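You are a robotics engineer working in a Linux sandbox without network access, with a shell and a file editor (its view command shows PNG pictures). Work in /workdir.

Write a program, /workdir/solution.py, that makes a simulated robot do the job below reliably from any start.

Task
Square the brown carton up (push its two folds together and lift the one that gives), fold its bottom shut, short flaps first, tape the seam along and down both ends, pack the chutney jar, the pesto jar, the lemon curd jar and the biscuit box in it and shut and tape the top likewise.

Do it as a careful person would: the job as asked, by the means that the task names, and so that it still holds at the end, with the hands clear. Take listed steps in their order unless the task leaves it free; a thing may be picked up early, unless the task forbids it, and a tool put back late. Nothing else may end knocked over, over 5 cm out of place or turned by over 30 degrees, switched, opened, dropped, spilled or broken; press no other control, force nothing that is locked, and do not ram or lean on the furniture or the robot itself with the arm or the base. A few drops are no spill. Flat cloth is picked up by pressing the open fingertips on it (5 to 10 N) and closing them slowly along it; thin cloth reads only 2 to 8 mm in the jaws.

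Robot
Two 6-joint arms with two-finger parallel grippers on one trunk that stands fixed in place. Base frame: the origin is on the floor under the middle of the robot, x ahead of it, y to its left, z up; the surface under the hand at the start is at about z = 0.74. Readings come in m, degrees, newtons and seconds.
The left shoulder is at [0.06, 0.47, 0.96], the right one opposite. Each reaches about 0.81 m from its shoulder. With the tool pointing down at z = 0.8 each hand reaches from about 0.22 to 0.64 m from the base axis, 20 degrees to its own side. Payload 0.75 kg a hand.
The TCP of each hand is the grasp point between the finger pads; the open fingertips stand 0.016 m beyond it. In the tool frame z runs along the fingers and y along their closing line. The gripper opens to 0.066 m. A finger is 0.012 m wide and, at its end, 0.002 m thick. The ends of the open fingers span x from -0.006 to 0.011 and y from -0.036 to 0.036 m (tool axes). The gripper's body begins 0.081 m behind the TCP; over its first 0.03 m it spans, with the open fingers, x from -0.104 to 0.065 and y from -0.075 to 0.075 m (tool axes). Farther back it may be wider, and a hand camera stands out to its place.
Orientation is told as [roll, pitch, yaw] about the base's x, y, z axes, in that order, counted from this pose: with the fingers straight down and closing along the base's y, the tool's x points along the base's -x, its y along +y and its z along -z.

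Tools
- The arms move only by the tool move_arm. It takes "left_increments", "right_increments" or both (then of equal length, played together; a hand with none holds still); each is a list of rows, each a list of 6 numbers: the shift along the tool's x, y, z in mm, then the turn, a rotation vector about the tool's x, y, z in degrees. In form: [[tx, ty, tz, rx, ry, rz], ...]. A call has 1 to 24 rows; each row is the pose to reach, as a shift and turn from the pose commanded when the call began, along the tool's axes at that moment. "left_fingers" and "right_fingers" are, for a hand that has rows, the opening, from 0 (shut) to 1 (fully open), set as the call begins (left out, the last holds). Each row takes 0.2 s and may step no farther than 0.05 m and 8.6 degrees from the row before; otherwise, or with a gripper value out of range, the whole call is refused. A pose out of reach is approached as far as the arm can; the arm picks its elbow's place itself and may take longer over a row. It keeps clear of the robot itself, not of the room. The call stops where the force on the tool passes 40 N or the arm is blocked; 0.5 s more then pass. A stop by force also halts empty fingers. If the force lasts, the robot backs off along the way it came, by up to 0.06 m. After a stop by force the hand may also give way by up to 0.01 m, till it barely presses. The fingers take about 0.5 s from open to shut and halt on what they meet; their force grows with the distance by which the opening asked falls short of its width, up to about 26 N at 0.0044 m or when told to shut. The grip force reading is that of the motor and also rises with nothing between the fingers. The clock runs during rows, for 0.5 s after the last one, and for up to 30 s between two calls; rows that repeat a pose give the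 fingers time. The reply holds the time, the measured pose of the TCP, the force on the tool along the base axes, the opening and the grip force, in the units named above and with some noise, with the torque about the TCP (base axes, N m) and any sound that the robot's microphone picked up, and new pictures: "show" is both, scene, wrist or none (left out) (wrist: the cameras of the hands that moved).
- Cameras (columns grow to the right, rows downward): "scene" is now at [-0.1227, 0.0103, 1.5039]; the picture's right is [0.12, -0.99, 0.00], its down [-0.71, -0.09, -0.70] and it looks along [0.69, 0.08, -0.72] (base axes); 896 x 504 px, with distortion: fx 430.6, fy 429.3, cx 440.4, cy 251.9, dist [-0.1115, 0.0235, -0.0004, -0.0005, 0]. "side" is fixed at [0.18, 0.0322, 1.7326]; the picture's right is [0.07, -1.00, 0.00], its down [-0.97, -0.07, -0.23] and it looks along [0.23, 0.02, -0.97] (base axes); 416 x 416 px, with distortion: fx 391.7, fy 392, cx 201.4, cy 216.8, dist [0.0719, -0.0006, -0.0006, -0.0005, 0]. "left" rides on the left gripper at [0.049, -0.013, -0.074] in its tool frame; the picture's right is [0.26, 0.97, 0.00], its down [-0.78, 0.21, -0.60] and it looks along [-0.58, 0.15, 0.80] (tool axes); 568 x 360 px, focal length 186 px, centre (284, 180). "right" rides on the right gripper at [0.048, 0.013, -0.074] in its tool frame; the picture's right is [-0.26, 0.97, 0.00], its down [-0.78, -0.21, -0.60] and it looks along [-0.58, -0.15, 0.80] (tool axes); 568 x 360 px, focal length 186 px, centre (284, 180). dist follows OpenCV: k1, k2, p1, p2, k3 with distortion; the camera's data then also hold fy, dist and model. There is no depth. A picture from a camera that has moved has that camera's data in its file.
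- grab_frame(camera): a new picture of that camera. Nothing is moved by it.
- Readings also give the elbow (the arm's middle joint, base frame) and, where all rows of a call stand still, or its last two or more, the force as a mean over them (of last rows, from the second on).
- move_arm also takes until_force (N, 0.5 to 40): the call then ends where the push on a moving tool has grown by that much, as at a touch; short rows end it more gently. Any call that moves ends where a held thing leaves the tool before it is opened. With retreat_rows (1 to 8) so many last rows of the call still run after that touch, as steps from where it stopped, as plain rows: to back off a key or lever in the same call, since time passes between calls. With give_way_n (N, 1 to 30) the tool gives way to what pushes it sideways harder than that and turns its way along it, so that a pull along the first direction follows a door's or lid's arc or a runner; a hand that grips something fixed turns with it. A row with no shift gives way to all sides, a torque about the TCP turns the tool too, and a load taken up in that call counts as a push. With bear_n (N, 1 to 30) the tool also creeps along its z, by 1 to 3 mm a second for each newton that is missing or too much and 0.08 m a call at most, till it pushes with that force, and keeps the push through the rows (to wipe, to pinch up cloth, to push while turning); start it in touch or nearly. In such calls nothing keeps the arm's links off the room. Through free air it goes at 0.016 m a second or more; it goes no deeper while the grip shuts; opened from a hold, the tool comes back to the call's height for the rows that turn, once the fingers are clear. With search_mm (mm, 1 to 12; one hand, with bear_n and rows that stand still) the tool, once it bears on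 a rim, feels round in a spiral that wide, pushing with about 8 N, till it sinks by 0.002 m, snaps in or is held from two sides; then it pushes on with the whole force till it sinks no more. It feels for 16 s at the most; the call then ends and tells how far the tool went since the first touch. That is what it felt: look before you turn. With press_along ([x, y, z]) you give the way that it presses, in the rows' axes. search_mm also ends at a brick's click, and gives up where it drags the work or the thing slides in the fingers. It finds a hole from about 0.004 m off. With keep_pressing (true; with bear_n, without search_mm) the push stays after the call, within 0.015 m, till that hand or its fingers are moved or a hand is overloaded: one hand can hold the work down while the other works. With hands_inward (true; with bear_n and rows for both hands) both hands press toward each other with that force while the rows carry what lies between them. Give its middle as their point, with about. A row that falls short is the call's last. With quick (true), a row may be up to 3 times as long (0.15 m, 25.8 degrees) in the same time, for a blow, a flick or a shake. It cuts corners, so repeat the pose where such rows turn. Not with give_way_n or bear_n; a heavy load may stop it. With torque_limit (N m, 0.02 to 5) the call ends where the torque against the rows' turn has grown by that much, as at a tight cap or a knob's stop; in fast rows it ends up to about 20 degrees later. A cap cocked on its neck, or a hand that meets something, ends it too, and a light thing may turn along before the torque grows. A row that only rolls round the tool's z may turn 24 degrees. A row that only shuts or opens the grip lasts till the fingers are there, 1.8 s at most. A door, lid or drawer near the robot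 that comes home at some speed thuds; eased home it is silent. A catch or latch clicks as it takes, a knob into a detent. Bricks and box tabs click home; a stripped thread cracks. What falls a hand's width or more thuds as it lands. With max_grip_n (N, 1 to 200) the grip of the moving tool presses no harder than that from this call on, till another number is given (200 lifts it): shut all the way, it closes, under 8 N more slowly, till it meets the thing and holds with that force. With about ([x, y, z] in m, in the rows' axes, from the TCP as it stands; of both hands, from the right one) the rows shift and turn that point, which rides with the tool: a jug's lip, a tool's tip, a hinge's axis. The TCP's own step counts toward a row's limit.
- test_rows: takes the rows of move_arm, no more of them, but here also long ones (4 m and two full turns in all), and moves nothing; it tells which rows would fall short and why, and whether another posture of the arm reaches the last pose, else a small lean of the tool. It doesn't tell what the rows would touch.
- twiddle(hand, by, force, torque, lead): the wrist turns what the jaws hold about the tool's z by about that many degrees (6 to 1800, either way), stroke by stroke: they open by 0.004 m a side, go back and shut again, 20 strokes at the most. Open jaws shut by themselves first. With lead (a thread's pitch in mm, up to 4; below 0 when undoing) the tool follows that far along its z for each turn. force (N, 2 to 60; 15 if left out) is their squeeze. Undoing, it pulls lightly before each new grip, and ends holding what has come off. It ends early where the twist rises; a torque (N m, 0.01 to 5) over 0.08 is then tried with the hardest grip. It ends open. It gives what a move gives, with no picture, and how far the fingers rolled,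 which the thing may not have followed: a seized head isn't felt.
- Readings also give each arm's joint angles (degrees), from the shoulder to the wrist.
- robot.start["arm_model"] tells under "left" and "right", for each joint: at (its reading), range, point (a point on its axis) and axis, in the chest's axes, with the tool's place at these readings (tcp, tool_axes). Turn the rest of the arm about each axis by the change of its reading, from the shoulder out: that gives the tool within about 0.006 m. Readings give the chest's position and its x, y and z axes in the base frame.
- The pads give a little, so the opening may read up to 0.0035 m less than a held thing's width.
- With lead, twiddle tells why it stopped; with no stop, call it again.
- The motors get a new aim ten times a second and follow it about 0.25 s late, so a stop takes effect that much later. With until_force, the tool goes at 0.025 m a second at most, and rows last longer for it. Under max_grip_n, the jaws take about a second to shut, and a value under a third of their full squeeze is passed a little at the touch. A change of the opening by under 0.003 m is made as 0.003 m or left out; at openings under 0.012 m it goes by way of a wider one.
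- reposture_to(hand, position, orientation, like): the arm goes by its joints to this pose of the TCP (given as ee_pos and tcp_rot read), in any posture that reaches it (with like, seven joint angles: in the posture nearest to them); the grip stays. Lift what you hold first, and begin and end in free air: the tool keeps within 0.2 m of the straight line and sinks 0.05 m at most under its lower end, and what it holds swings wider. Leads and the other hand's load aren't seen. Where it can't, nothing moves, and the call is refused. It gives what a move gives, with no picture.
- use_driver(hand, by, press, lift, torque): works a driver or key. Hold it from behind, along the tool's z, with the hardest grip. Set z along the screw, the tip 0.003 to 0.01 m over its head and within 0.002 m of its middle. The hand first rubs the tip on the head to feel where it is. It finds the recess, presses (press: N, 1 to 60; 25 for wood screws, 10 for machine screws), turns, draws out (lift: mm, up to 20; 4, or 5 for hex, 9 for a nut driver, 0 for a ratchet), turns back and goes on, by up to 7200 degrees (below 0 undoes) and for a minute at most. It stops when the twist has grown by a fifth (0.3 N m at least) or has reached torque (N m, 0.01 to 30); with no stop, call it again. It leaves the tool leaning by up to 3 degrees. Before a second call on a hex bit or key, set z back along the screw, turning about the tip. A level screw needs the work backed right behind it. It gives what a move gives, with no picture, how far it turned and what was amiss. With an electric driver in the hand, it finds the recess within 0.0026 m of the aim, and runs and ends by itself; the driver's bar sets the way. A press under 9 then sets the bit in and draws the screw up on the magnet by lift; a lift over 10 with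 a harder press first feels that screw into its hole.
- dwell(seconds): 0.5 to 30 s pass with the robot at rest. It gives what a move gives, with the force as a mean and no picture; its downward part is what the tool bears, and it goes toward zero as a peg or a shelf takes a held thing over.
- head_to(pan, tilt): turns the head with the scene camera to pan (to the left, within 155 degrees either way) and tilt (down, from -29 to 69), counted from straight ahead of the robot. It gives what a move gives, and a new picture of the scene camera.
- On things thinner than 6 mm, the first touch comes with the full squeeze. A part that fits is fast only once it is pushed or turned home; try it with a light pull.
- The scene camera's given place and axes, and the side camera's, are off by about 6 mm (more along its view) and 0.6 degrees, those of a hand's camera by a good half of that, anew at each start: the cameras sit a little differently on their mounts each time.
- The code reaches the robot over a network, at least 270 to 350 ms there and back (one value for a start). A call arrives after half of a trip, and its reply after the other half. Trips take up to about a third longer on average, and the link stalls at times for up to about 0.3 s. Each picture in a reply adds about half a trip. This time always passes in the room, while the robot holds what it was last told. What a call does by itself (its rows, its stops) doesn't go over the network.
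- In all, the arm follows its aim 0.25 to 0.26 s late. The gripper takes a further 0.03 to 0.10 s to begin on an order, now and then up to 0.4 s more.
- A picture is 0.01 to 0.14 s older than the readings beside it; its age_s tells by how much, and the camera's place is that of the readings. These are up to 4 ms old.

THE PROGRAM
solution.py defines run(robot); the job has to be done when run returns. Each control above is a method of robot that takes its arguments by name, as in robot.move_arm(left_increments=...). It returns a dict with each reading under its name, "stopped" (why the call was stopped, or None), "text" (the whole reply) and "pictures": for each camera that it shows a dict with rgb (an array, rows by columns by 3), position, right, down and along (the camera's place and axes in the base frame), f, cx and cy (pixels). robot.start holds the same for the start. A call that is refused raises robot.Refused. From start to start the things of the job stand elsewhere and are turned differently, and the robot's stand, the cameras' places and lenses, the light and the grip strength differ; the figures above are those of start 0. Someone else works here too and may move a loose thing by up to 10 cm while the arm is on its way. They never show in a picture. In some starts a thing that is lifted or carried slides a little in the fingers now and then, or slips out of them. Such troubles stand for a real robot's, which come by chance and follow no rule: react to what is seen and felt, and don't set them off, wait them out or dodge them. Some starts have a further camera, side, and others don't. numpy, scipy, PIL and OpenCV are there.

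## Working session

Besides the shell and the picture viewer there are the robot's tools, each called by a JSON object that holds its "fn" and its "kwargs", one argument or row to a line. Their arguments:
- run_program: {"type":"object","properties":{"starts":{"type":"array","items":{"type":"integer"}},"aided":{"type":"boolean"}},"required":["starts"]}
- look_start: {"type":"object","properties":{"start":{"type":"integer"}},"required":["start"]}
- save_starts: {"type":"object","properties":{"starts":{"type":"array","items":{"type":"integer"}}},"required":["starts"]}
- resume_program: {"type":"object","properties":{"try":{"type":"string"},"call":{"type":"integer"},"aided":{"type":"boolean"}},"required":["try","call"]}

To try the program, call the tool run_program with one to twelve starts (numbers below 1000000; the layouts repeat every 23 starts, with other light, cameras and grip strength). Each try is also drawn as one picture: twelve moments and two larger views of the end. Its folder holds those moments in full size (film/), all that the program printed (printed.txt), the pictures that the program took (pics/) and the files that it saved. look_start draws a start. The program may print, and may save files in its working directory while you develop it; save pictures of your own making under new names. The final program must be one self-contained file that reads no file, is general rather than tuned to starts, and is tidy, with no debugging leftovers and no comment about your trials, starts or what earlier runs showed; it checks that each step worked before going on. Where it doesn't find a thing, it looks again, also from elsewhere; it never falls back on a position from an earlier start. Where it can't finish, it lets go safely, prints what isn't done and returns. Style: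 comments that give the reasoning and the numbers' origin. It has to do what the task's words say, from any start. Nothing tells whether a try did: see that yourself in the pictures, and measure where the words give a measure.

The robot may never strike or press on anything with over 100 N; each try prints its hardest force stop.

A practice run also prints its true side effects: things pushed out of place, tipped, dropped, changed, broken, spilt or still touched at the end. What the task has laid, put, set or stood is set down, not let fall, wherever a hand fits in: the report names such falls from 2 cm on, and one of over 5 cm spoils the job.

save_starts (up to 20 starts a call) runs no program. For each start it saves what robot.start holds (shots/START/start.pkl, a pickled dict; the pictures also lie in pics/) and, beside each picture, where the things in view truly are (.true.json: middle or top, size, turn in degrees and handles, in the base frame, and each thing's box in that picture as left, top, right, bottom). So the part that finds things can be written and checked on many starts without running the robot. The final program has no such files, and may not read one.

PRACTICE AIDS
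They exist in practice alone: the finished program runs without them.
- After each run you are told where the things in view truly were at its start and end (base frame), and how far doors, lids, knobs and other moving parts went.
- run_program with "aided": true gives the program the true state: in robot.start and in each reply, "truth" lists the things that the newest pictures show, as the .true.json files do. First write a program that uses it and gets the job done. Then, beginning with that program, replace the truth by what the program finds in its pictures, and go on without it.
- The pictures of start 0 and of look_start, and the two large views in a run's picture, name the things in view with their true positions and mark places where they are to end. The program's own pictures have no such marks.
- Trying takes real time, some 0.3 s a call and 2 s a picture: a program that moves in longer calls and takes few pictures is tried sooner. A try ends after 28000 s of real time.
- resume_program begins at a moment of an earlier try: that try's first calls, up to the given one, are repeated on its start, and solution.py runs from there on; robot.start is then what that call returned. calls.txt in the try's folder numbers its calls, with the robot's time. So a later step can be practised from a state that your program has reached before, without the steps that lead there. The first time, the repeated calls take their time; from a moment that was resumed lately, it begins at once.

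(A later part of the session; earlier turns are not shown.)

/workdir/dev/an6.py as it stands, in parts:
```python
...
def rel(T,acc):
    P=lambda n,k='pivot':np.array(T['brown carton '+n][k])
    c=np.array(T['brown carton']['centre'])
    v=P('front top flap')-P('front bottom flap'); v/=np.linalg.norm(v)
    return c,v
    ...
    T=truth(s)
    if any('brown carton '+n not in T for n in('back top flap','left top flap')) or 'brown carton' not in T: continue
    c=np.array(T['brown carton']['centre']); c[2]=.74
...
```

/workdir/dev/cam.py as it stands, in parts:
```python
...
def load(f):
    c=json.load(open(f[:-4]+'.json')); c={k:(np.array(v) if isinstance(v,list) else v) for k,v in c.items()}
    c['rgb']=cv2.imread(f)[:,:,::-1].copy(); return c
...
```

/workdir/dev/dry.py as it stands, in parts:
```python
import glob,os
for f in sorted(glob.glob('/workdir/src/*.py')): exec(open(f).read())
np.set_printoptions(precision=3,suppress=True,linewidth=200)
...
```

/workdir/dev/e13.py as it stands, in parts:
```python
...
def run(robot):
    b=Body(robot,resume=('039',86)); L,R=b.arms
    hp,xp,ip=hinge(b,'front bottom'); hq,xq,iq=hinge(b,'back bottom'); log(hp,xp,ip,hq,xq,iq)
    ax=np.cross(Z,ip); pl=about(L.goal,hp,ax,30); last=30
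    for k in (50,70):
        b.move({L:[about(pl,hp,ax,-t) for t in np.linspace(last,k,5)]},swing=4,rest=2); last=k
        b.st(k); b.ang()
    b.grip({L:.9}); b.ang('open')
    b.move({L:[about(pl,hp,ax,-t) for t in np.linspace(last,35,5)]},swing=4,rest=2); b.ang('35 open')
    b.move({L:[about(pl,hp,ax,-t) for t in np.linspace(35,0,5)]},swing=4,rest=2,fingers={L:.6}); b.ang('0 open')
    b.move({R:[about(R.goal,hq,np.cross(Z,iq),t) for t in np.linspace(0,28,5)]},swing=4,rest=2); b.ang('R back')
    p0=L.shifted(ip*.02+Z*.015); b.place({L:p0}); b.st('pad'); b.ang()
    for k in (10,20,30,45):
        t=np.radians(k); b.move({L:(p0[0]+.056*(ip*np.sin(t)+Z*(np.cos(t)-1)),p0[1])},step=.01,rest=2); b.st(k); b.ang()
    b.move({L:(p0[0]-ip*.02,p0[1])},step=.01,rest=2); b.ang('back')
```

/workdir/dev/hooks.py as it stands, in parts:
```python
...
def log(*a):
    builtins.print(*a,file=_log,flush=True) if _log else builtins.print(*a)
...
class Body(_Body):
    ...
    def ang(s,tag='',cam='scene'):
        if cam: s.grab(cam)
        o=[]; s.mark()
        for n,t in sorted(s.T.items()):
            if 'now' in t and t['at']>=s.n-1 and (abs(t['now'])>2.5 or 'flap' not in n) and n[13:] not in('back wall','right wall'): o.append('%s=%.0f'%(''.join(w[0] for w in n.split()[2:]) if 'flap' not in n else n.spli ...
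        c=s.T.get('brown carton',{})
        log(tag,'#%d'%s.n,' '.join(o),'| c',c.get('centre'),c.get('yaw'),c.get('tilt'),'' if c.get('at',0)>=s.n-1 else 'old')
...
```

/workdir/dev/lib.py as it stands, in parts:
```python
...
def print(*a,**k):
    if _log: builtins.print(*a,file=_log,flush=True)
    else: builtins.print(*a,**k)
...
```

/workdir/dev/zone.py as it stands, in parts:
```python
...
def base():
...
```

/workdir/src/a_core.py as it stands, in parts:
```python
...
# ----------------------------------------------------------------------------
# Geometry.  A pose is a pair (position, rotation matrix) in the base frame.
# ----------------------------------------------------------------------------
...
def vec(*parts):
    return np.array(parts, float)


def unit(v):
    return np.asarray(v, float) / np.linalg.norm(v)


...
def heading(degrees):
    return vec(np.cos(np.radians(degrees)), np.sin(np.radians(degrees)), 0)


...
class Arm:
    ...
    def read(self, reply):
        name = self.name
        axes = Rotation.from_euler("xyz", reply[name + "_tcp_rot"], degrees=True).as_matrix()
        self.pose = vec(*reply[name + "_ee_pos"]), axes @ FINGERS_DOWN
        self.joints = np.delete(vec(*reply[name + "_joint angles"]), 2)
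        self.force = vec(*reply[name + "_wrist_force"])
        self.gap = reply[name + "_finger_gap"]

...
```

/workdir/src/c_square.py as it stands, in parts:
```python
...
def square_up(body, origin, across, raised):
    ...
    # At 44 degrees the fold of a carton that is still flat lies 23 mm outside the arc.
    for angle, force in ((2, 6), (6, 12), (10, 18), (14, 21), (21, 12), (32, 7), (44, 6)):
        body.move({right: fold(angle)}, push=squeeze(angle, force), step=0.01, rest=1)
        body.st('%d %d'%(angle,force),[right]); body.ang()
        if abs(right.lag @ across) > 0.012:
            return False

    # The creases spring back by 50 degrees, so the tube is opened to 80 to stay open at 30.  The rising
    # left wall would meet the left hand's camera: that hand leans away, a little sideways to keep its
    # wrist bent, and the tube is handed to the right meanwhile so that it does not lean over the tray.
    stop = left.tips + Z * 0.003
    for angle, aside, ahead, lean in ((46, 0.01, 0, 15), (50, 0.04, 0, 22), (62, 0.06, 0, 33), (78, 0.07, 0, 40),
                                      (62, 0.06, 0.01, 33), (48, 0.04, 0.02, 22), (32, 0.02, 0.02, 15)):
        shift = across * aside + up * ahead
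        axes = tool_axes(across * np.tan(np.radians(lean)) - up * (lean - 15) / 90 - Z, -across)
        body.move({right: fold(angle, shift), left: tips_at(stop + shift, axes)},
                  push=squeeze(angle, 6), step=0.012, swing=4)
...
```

View /workdir/v/m.png

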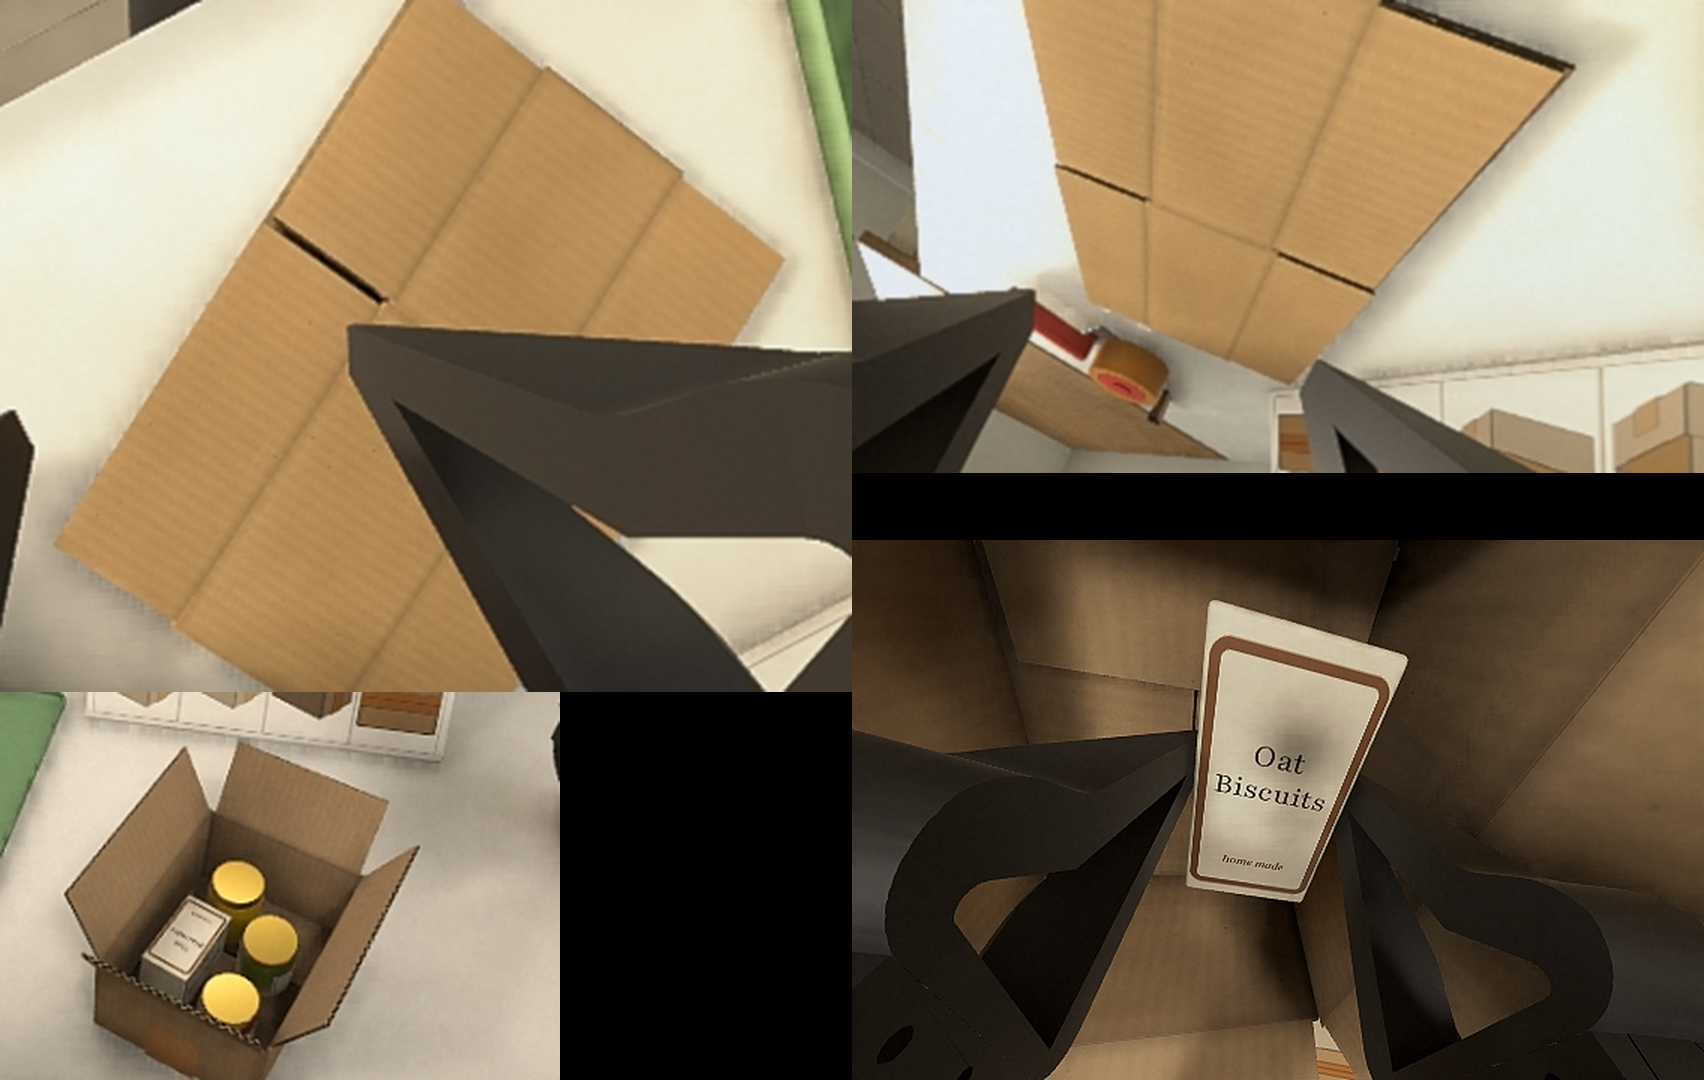

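```bash
cd /workdir
cat > src/b_vision.py <<'E'


# ----------------------------------------------------------------------------
# The carton: a parallelogram of four walls with a flap at either end of each.
# ----------------------------------------------------------------------------
TABLE = 0.74
LENGTH, WIDTH, HEIGHT, FLAP, BOARD = 0.2, 0.15, 0.101, 0.074, 0.0035
NEAR, FAR, RIGHT, LEFT = range(4)  # the sides of the standing carton, as the robot sees them
SLOT = 0.003  # a flap is this much shorter than its wall at either end


class Carton:
    """`axes` are the long walls' direction, the one across them and the tube's axis.

    `corner` is the angle between the walls, 90 being square.  `upper` and `lower` hold the flaps'
    angles, by side: 0 in line with the wall, 90 shut.
    """

    def __init__(self, centre, axes, corner=90.0, upper=0.0, lower=0.0):
        self.centre, self.axes, self.corner = centre, axes, corner
        self.upper, self.lower = np.ones(4) * upper, np.ones(4) * lower
        self.along, self.side, self.up = axes.T

    def changed(self, by):
        """by: shift (m), turn (degrees), corner, upper flaps, lower flaps."""
        return Carton(self.centre + by[:3], spin(by[3:6]) @ self.axes, self.corner + by[6],
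                      self.upper + by[7:11], self.lower + by[11:])

    def wall(self, side):
        """Middle of the board, outward direction and half the length of a wall."""
        short = self.axes @ heading(self.corner)
        offset, outward, half = ((self.along * LENGTH / 2, np.cross(short, self.up), WIDTH / 2) if side < RIGHT
                                 else (short * WIDTH / 2, self.side, LENGTH / 2))
        sign = -1 if side % 2 else 1
        return self.centre + (offset + outward * BOARD / 2) * sign, outward * sign, half

    def crease(self, side, end=1):
        """Middle of a flap's crease and the direction out of the box.  Short flaps fold one board lower."""
        middle, outward, _ = self.wall(side)
        return middle + self.up * end * (HEIGHT / 2 - BOARD * (side < RIGHT)), outward

    def boards(self):
        """Middles, axes (length, height, thickness) and half sizes of the twelve boards."""
        middles, axes, halves = [], [], []
        for side in range(4):
            middle, outward, half = self.wall(side)
            length = np.cross(self.up, outward)
            middles.append(middle)
            axes.append([length, self.up, outward])
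            halves.append([half, HEIGHT / 2 - BOARD * (side < RIGHT), BOARD / 2])
            for end, angle in ((1, self.upper[side]), (-1, self.lower[side])):
                s, c = np.sin(np.radians(angle)), np.cos(np.radians(angle))
                flap = self.up * end * c - outward * s
                middles.append(middle + self.up * end * halves[side * 3][1] + flap * (FLAP / 2 + 0.001))
                axes.append([length, flap, outward * c + self.up * end * s])
                halves.append([half - SLOT, FLAP / 2, BOARD / 2])
        return np.array(middles), np.array(axes), np.array(halves)


def spin(degrees):
    return Rotation.from_rotvec(np.radians(degrees)).as_matrix()


def board_points(boards, which, local):
    middles, axes, halves = boards
    return middles[which] + np.einsum("nij,ni->nj", axes[which], local * halves[which])


def first_hit(boards, eye, rays):
    """In lengths of each ray, where it first meets a board; infinite if nowhere."""
    middles, axes, halves = boards
    start = np.einsum("bij,bj->bi", axes, eye - middles)
    slope = np.einsum("bij,nj->nbi", axes, rays) + 1e-12
    ends = (-halves - start) / slope, (halves - start) / slope
    enter, leave = np.minimum(*ends).max(2), np.maximum(*ends).min(2)
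    return np.where((enter < leave) & (enter > 0), enter, np.inf).min(1)


# ----------------------------------------------------------------------------
# Pictures.
# ----------------------------------------------------------------------------
class View:
    """One picture, with its camera's pose: `axes` has the picture's right, down and along as columns."""

    def __init__(self, picture):
        self.rgb = cv2.GaussianBlur(np.asarray(picture["rgb"], np.float32), (0, 0), 0.7)
        self.focus = vec(picture["f"], picture.get("fy", picture["f"]))
        self.middle = vec(picture["cx"], picture["cy"]) - 0.5
        self.lens = vec(*picture.get("dist", [0] * 5))
        axes = np.column_stack([picture["right"], picture["down"], picture["along"]])
        self.told = self.pose = vec(*picture["position"]), Rotation.from_matrix(axes).as_matrix()

    def project(self, points, pose=None):
        eye, axes = pose or self.pose
        local = (np.atleast_2d(points) - eye) @ axes
        x, y = np.clip(local[:, :2] / np.maximum(local[:, 2:], 1e-3), -2, 2).T
        k1, k2, p1, p2, k3 = self.lens
        r = x * x + y * y
        radial = 1 + r * (k1 + r * (k2 + r * k3))
        return np.column_stack([x * radial + 2 * p1 * x * y + p2 * (r + 2 * x * x),
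                                y * radial + 2 * p2 * x * y + p1 * (r + 2 * y * y)]) * self.focus + self.middle

    def rays(self, pixels):
        plain = (np.reshape(pixels, (-1, 1, 2)) - self.middle) / self.focus
        plain = cv2.undistortPoints(plain, np.eye(3), self.lens).reshape(-1, 2)
        return np.column_stack([plain, np.ones(len(plain))]) @ self.pose[1].T

    def at_height(self, pixels, z):
        eye, rays = self.pose[0], self.rays(pixels)
        return eye + rays * (z - eye[2]) / rays[:, 2:]

    def sample(self, image, pixels):
        """Values of `image` at an array of pixels; not a number outside the picture."""
        maps = np.asarray(pixels, np.float32)
        return cv2.remap(image, maps[..., 0], maps[..., 1], cv2.INTER_LINEAR, borderValue=(np.nan,) * 3)

    def outline(self, boards):
        """Points of the boards' edges that lie against the background, and the outward way in the picture."""
        middles, axes, halves = boards
        which, local, tangent, outward = [], [], [], []
        for board in range(len(middles)):
            for run, across in ((0, 1), (1, 0)):
                count = int(halves[board, run] / 0.003)
                for sign in (1, -1):
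                    points = np.zeros((count, 3))
                    points[:, run], points[:, across] = (np.arange(count) + 0.5) / count * 2 - 1, sign
                    which += [board] * count
                    local.append(points)
                    tangent += [axes[board, run]] * count
                    outward += [axes[board, across] * sign] * count
        which, local, tangent, outward = np.array(which), np.vstack(local), np.array(tangent), np.array(outward)
        eye = self.pose[0]
        away = np.cross(tangent, board_points(boards, which, local) - eye)
        away *= (np.sign((away * outward).sum(1)) / np.linalg.norm(away, axis=1))[:, None]
        local[:, 2] = np.sign((away * axes[which, 2]).sum(1))  # of a board's two faces, the one that shows outermost
        points = board_points(boards, which, local)
        pixels = self.project(points)
        run = self.project(points + tangent * 0.001) - pixels
        normals = run[:, ::-1] * (1, -1) / (np.linalg.norm(run, axis=1, keepdims=True) + 1e-9)
        normals *= np.sign(((self.project(points + away * 0.001) - pixels) * normals).sum(1))[:, None]
        depth = (points - eye) @ self.pose[1][:, 2]
        keep = (depth > 0.03) & (pixels > 3).all(1) & (pixels < np.array(self.rgb.shape[1::-1]) - 4).all(1)
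        for beyond in (0.5, 2.5, 5):
            rays = points + away * (depth * beyond / self.focus[0])[:, None] - eye
            keep[keep] = np.isinf(first_hit(boards, eye, rays[keep]))
        return which[keep], local[keep], pixels[keep], normals[keep]

    def edges(self, pixels, normals, reach):
        """How far along its normal each point is from a step from brown to paler; and how clear that is.

        The step is sought in the blue channel, in which card and table differ most.  It needs brown on
        its inner side, which leaves out the black robot.
        """
        steps = np.arange(-reach - 6, reach + 7)
        lines = pixels[:, None] + normals[:, None] * steps[:, None]
        aside = normals[:, None, ::-1] * (1, -1)
        red, _, blue = np.moveaxis(sum(self.sample(self.rgb, lines + aside * k) for k in (-1, 0, 1)) / 3, 2, 0)
        tint = np.log((red + 6) / (blue + 6))

        def shifted(values, by):
            return values[:, 6 + by:values.shape[1] - 6 + by]

        rise = shifted(blue, 1) - shifted(blue, -1)
        brown = np.fmax.reduce([shifted(tint, k) for k in (-2, -3, -4, -6)])
        paler = np.clip((brown - shifted(tint, 3) - 0.12) / 0.15, 0, 1) * (brown > 0.38)
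        clear = np.nan_to_num(np.clip(rise / (shifted(blue, 2) + 10) / 0.25, 0, 1) * paler)
        rise = np.nan_to_num(rise)
        peak = (rise >= np.roll(rise, 1, 1)) & (rise > np.roll(rise, -1, 1))
        peak[:, [0, -1]] = False
        best = np.argmax(clear * peak * np.exp(-(steps[6:-6] / reach) ** 2), 1)
        rows = np.arange(len(best))
        before, here, after = (rise[rows, np.clip(best + k, 0, 2 * reach)] for k in (-1, 0, 1))
        fine = np.clip((before - after) / (2 * (before - 2 * here + after) - 1e-6), -0.5, 0.5)
        return best - reach + fine, (clear * peak)[rows, best]
E
cat > dev/vis.py <<'E'
import glob,pickle,json,sys,time
for f in sorted(glob.glob('/workdir/src/*.py')): exec(open(f).read())
np.set_printoptions(precision=1,suppress=True,linewidth=200)
A=vec
def loadpic(f):
    c=json.load(open(f[:-4]+'.json')); c['rgb']=cv2.imread(f)[:,:,::-1].copy(); return c
def true_carton(T,top=False):
    """Carton from the truth; frame: X = u (front wall left->right), Z toward the bottom flaps (or the top ones)."""
    g=lambda n:T.get('brown carton '+n)
    c=T['brown carton']; new=c.get('at',0)
    fresh=lambda n:g(n) is not None and g(n).get('at',0)>=new-1
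    w=[n for n in('left wall','back wall','right wall') if fresh(n)] or ['left wall']
    up=unit(A(*g(w[0])['axis'])); corner=g(w[0])['now']; corner=180-corner if w[0]=='back wall' else corner
    for n,sg in(('back bottom',1),('front top',1),('back top',-1),('front bottom',-1)):
        if fresh(n+' flap'): a=A(*g(n+' flap')['axis'])*sg; break
    else: a=heading(c['yaw'])
    a=unit(a-(a@up)*up); ax=np.column_stack([a,np.cross(up,a),up])
    ang=lambda e:[(g(n+' '+e+' flap') or {}).get('now',0) for n in('right','left','back','front')]
    C=Carton(np.zeros(3),ax,corner,ang('bottom'),ang('top')); C.centre=A(*c['centre'])-C.wall(LEFT)[0]
    if top:
        C=Carton(C.centre,ax*(-1,1,-1),180-corner,C.lower[[1,0,2,3]],C.upper[[1,0,2,3]])
    return C
def draw(v,C,scale=2,crop=None,reach=6):
    im=cv2.resize(v.rgb.clip(0,255).astype(np.uint8),None,fx=scale,fy=scale,interpolation=cv2.INTER_CUBIC)
    w,l,px,n=v.outline(C.boards())
    if len(w):
        d,c=v.edges(px,n,reach)
        for p,nn,dd,cc in zip(px,n,d,c):
            q=tuple(((p+.5)*scale).astype(int).tolist()); cv2.circle(im,q,1,(0,0,255) if cc>.3 else (255,0,0),-1)
            if cc>.3 and abs(dd)>1: cv2.line(im,q,tuple(((p+nn*dd+.5)*scale).astype(int).tolist()),(0,255,0))
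    if crop: im=im[crop[1]*scale:crop[3]*scale,crop[0]*scale:crop[2]*scale]
    return im
def sheet(ims,cols=3,f='/workdir/v/m.png'):
    h=max(i.shape[0] for i in ims); w=max(i.shape[1] for i in ims); W=np.zeros((h*((len(ims)+cols-1)//cols),w*cols,3),np.uint8)
    for k,i in enumerate(ims): W[k//cols*h:k//cols*h+i.shape[0],k%cols*w:k%cols*w+i.shape[1]]=i
    cv2.imwrite(f,W[:,:,::-1])
def campose(v,C,sig=(.02,8),reaches=(36,30,20,12,8,5,4,3,3)):
    """free camera pose against a known carton; returns twist (m, deg) about the camera, information, rms"""
    B=C.boards(); x=np.zeros(6); P0=np.diag(1/np.repeat(sig,3)**2.); base=v.pose; h=np.repeat((1e-4,.02),3)
    pose=lambda x:(base[0]+x[:3],spin(x[3:])@base[1])
    for reach in reaches:
        v.pose=pose(x); w,l,px,n=v.outline(B); d,c=v.edges(px,n,reach); P=board_points(B,w,l)
        J=np.array([((v.project(P,pose(x+e))-px)*n).sum(1)/e.sum() for e in np.diag(h)]).T; dx=np.zeros(6)
        for s in (reach,reach/2,reach/4,reach/6):
            r=d-J@dx; W=c/(1+(r/s)**2)/max(s,.5)**2/4; H=J.T@(J*W[:,None]); dx=np.linalg.solve(H+P0,J.T@(W*d)-P0@x)
        x=x+dx
    v.pose=pose(x); k=c>.3
    return x,H,np.median(np.abs(r[k])),k.sum(),(np.abs(r[k])>1.5).mean()
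E
cat > dev/an7.py <<'E'
exec(open('/workdir/dev/vis.py').read())
D,T,S=pickle.load(open('runs/098_start%s/cal.pkl'%sys.argv[1],'rb'))
for t in T.values(): t['at']=0
C=true_carton(T); print(C.centre*1000,C.axes*100,C.corner); ims=[]
for i,(cam,pic,st) in enumerate(D):
    v=View(pic); t=time.time(); x,H,rms,n,out=campose(v,C,(.02,8) if cam!='scene' else (.006,.6))
    print(i,cam,x[:3]*1000,x[3:],'rms %.2f n %d out %.2f'%(rms,n,out),'sd',np.sqrt(np.diag(np.linalg.inv(H+np.eye(6)*1e-3)))*np.repeat((1000,1),3),'%.2f'%(time.time()-t))
    if i%6==1: ims.append(draw(v,C,1))
sheet(ims)
E
python3 dev/an7.py 14
```

```text
[ 483.3 -169.1  746.4] [[ 47.1   0.  -88.2]
 [-88.2   0.  -47.1]
 [  0.  100.    0. ]] 2.0
0 scene [ 6.4  4.4 -5.2] [0.2 0.2 0.1] rms 0.15 n 223 out 0.00 sd [3.4 3.9 5.8 0.2 0.4 0.2] 0.05
1 left [-6.2  4.6 -1.8] [-3.6  1.3  2.6] rms 0.17 n 162 out 0.01 sd [2.8 1.5 2.1 0.3 0.4 0.2] 0.04
2 left [-7.2  4.6 -2.5] [-3.6  1.1  2.7] rms 0.17 n 161 out 0.01 sd [2.9 1.5 2.2 0.3 0.4 0.2] 0.04
3 left [-6.   4.2 -1.1] [-3.5  1.3  2.6] rms 0.17 n 161 out 0.01 sd [2.7 1.5 1.9 0.3 0.4 0.2] 0.04
4 left [-4.5  5.7 -2.3] [-4.3  1.2  1.7] rms 0.24 n 102 out 0.24 sd [ 8.6 14.1 37.3  4.3  2.2  0.3] 0.04
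5 left [-5.9  0.8  2.1] [-2.8  0.8  2.6] rms 0.13 n 176 out 0.02 sd [1.9 1.2 1.2 0.3 0.3 0.1] 0.04
6 left [ 2.2 -6.6  4.7] [-2.6  1.5  2.2] rms 0.11 n 119 out 0.03 sd [4.2 4.4 1.9 0.4 0.5 0.2] 0.04
7 left [ 3.6 -8.   4.3] [-2.9  1.3  2. ] rms 0.08 n 118 out 0.01 sd [3.8 4.  2.7 0.5 0.5 0.2] 0.04
8 left [ 2.7 -7.5  4.6] [-2.9  1.3  2. ] rms 0.08 n 121 out 0.02 sd [3.8 4.2 3.2 0.5 0.5 0.2] 0.03
9 left [ 4.8 -8.9  3.8] [-2.9  1.5  1.9] rms 0.09 n 121 out 0.01 sd [3.9 4.1 2.9 0.5 0.5 0.2] 0.03
10 left [ 5.2 -0.4  1.4] [-3.8  1.8  2.2] rms 0.11 n 112 out 0.02 sd [6.1 1.9 1.3 0.3 1.1 0.2] 0.04
11 left [-7.7 -2.2  0.6] [-3.6  0.7  1.6] rms 0.09 n 129 out 0.00 sd [3.9 2.2 0.9 0.4 0.7 0.1] 0.04
12 left [-11.6  -3.    2.2] [-3.2 -0.   2. ] rms 0.12 n 130 out 0.00 sd [3.8 2.  1.1 0.5 0.6 0.1] 0.04
13 left [2.7 2.8 4.5] [-3.6  1.   3.1] rms 0.13 n 138 out 0.03 sd [3.5 2.8 3.6 0.5 0.4 0.3] 0.04
14 left [1.4 2.4 4.7] [-3.5  0.8  3.1] rms 0.14 n 139 out 0.01 sd [3.7 3.4 5.  0.7 0.4 0.4] 0.04
15 left [1.9 1.9 5. ] [-3.4  0.9  3.2] rms 0.14 n 137 out 0.02 sd [3.4 2.8 3.7 0.5 0.4 0.3] 0.04
16 left [0.9 3.2 6.1] [-2.7  0.4  3.2] rms 0.12 n 202 out 0.01 sd [3.1 2.4 1.  0.4 0.5 0.1] 0.04
17 left [-2.3 -0.8  3.3] [-3.2  0.9  1.5] rms 0.12 n 116 out 0.03 sd [2.7 2.5 2.7 0.3 0.4 0.2] 0.04
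18 left [-4.  -0.3  6.3] [-3.6  1.6  2. ] rms 0.10 n 115 out 0.01 sd [6.2 4.  5.  0.7 0.3 0.5] 0.04
19 left [-5.  -1.4 -1.4] [-3.6  1.1  0.9] rms 0.10 n 156 out 0.01 sd [1.6 1.1 1.5 0.2 0.3 0.1] 0.05
20 left [-5.1 -1.6 -1.7] [-3.5  1.   0.9] rms 0.09 n 155 out 0.01 sd [1.5 1.1 1.4 0.2 0.3 0.1] 0.05
21 left [-5.9 -2.3 -2.4] [-3.4  0.9  1. ] rms 0.12 n 161 out 0.01 sd [1.6 1.3 1.6 0.2 0.4 0.1] 0.05
22 left [-4.7  4.6 -2.5] [-3.3  2.   1.4] rms 0.12 n 172 out 0.01 sd [1.6 1.1 0.9 0.2 0.3 0.1] 0.05
23 left [-3.9  6.  -1.7] [-2.9  2.2  1.5] rms 0.08 n 125 out 0.01 sd [3.1 0.9 2.4 0.1 0.7 0.1] 0.04
24 left [-3.9  3.6  2.3] [-2.2  0.6  3.6] rms 0.15 n 156 out 0.01 sd [1.6 0.8 1.  0.2 0.2 0.1] 0.04
25 left [-5.6  4.2  2.6] [-2.7  0.8  3.5] rms 0.13 n 157 out 0.01 sd [1.5 1.  1.1 0.2 0.3 0.2] 0.04
26 left [-5.4  3.9  2.9] [-2.6  0.7  3.5] rms 0.14 n 153 out 0.02 sd [1.6 1.  1.2 0.2 0.3 0.2] 0.04
27 left [-4.9  3.8  3. ] [-2.6  0.8  3.5] rms 0.19 n 159 out 0.01 sd [1.5 0.9 1.1 0.2 0.3 0.2] 0.04
28 left [-1.4  3.9  3.4] [-1.5  1.1  4. ] rms 0.15 n 200 out 0.01 sd [1.1 0.6 0.6 0.1 0.2 0.1] 0.05
29 left [-2.6  2.2  3.6] [-2.4  1.   3.7] rms 0.15 n 163 out 0.00 sd [2.1 0.8 1.1 0.2 0.3 0.1] 0.04
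30 left [0.6 5.  0.4] [-2.9  1.   3.4] rms 0.16 n 134 out 0.00 sd [2.5 1.4 2.6 0.4 0.4 0.2] 0.04
31 left [-0.3  2.8  3.5] [-1.9  1.3  3.8] rms 0.21 n 137 out 0.04 sd [2.3 0.8 1.3 0.2 0.4 0.2] 0.04
32 left [-0.4  2.8  3.7] [-1.9  1.3  3.8] rms 0.20 n 135 out 0.04 sd [2.4 0.7 1.4 0.2 0.4 0.2] 0.04
33 left [-0.1  2.8  3.7] [-1.9  1.3  3.8] rms 0.18 n 137 out 0.01 sd [2.1 0.7 1.2 0.2 0.4 0.2] 0.04
34 left [-2.5  2.9  5.3] [-2.2  0.9  2.7] rms 0.18 n 159 out 0.00 sd [1.5 0.9 2.1 0.3 0.2 0.2] 0.04
35 right [ 0.9 -2.4 -3.8] [-1.3 -1.9  5.2] rms 0.24 n 125 out 0.00 sd [1.5 2.2 0.9 0.3 0.3 0.2] 0.03
36 right [ 1.2 -2.9 -3.4] [-1.3 -1.8  5.2] rms 0.29 n 123 out 0.00 sd [1.7 2.5 1.  0.3 0.4 0.2] 0.04
37 right [ 1.  -2.7 -3.7] [-1.2 -1.9  5.2] rms 0.27 n 123 out 0.00 sd [1.5 2.2 0.9 0.3 0.3 0.2] 0.04
38 right [ 2.3 -5.7 -4.6] [-1.2 -2.1  5.2] rms 0.13 n 149 out 0.01 sd [1.5 2.1 1.  0.3 0.2 0.2] 0.04
39 right [-3.4 -2.5 -7.9] [-0.  -2.5  4.1] rms 0.13 n 165 out 0.00 sd [0.9 1.  0.8 0.2 0.1 0.1] 0.04
40 right [-0.1 -4.6 -6. ] [-1.5 -2.   4.3] rms 0.13 n 134 out 0.01 sd [3.4 6.2 1.5 0.8 0.5 0.3] 0.04
41 right [ 1.4 -3.  -0.1] [-1.4  0.   5.1] rms 0.08 n 86 out 0.02 sd [2.6 5.5 3.2 0.9 0.5 0.4] 0.04
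42 right [ 1.  -2.4 -0.2] [-1.6 -0.1  5.1] rms 0.08 n 84 out 0.01 sd [2.6 5.6 3.3 0.9 0.5 0.4] 0.03
43 right [ 1.3 -3.8  0.3] [-1.3  0.1  5.1] rms 0.09 n 84 out 0.04 sd [2.9 6.2 3.7 1.  0.6 0.4] 0.04
44 right [-1.3 -4.6  1.6] [-1.9 -1.3  5.5] rms 0.09 n 131 out 0.01 sd [2.1 3.4 1.5 0.4 0.3 0.3] 0.04
45 right [ 2.3 -0.4 -1. ] [-1.8 -2.4  5.3] rms 0.10 n 156 out 0.00 sd [1.6 1.9 1.8 0.2 0.2 0.2] 0.04
46 right [-0.4 -0.8 -3.4] [-1.8 -1.8  5.6] rms 0.13 n 213 out 0.02 sd [0.4 1.1 2.1 0.2 0.3 0.1] 0.04
47 right [-0.4  1.9  1.2] [-3.  -0.6  4.6] rms 0.10 n 138 out 0.00 sd [1.4 2.2 1.8 0.1 0.2 0.3] 0.03
48 right [-0.7  1.9  1. ] [-3.  -0.6  4.6] rms 0.10 n 136 out 0.00 sd [1.5 2.2 1.8 0.1 0.2 0.3] 0.03
49 right [-0.7  1.7  1.6] [-3.  -0.5  4.6] rms 0.09 n 138 out 0.00 sd [1.4 2.2 1.8 0.1 0.2 0.3] 0.04
50 right [4.3 5.1 1.1] [-2.3 -0.7  4.8] rms 0.10 n 151 out 0.01 sd [2.1 1.2 2.2 0.2 0.4 0.1] 0.04
51 right [4.2 9.9 1.9] [-2.9 -0.2  4.6] rms 0.14 n 189 out 0.01 sd [2.1 1.8 1.3 0.2 0.3 0.1] 0.04
52 right [ 5.5  8.6 -2.6] [-0.9 -0.6  4.7] rms 0.18 n 133 out 0.02 sd [3.1 1.8 1.5 0.3 0.5 0.1] 0.04
53 right [-0.5  6.9 -3.8] [-1.5 -1.1  4.4] rms 0.15 n 177 out 0.02 sd [2.8 2.  1.1 0.3 0.5 0.1] 0.04
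54 right [-0.8  7.1 -3.8] [-1.5 -1.2  4.4] rms 0.16 n 169 out 0.01 sd [2.7 2.  1.  0.3 0.5 0.1] 0.04
55 right [-0.   7.1 -3.7] [-1.5 -1.   4.4] rms 0.15 n 172 out 0.00 sd [2.7 1.9 1.  0.3 0.5 0.1] 0.04
56 right [  0.8   3.  -11.1] [ 0.1 -3.5  2.6] rms 0.09 n 126 out 0.02 sd [1.4 1.9 1.7 0.4 0.3 0.1] 0.04
57 right [ 4.8  6.5 -3.7] [-0.7 -2.6  4.3] rms 0.10 n 151 out 0.00 sd [3.8 2.8 1.1 0.4 0.5 0.2] 0.04
58 right [ 0.9 10.2  0.2] [-1.9 -3.3  4.7] rms 0.10 n 112 out 0.02 sd [2.6 2.  1.5 0.4 0.4 0.2] 0.03
59 right [-5.9  8.2  0.2] [-0.8 -3.8  4.4] rms 0.13 n 89 out 0.00 sd [5.6 3.2 2.1 0.8 1.  0.4] 0.03
60 right [-3.2  7.9 -0.6] [-0.6 -3.3  4.6] rms 0.15 n 94 out 0.00 sd [3.9 3.  1.5 0.6 0.7 0.3] 0.03
61 right [-5.7  8.9  0.6] [-0.9 -3.8  4.4] rms 0.13 n 88 out 0.00 sd [5.3 3.2 2.  0.7 1.  0.4] 0.03
62 right [1.4 9.6 0. ] [-1.7 -2.9  4.7] rms 0.06 n 139 out 0.00 sd [2.4 2.1 1.8 0.3 0.3 0.1] 0.03
63 right [4.2 9.2 1.5] [-2.2 -2.3  4.9] rms 0.13 n 215 out 0.02 sd [1.3 2.  2.1 0.4 0.3 0.1] 0.04
64 right [-2.6 14.2 -2.5] [-3.   0.4  5.2] rms 0.13 n 172 out 0.01 sd [1.4 1.8 1.  0.2 0.2 0.2] 0.04
65 right [-8.   7.6 -6.3] [-3.9 -2.5  3.8] rms 0.12 n 151 out 0.02 sd [3.3 3.6 2.2 0.7 0.6 0.1] 0.03
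66 right [-7.7  7.9 -5.8] [-3.9 -2.5  3.8] rms 0.11 n 152 out 0.00 sd [3.7 3.9 2.3 0.7 0.7 0.1] 0.04
67 right [-9.   6.8 -6.9] [-3.7 -2.7  3.8] rms 0.14 n 153 out 0.01 sd [3.  3.2 1.9 0.6 0.5 0.1] 0.04
68 right [-10.6   5.6  -4. ] [-1.2 -3.8  2.8] rms 0.07 n 78 out 0.01 sd [ 3.8 16.2 15.4  3.1  1.2  0.7] 0.03
69 scene [ 6.   5.2 -6.3] [0.  0.4 0.1] rms 0.14 n 223 out 0.00 sd [3.5 3.6 5.8 0.2 0.4 0.2] 0.04
70 scene [ 6.9  4.3 -4.5] [0.2 0.1 0. ] rms 0.17 n 225 out 0.00 sd [3.1 4.  5.7 0.2 0.3 0.2] 0.04
71 scene [ 6.6  4.7 -4.7] [0.2 0.3 0.1] rms 0.13 n 224 out 0.00 sd [3.5 3.9 5.8 0.2 0.4 0.2] 0.05
```

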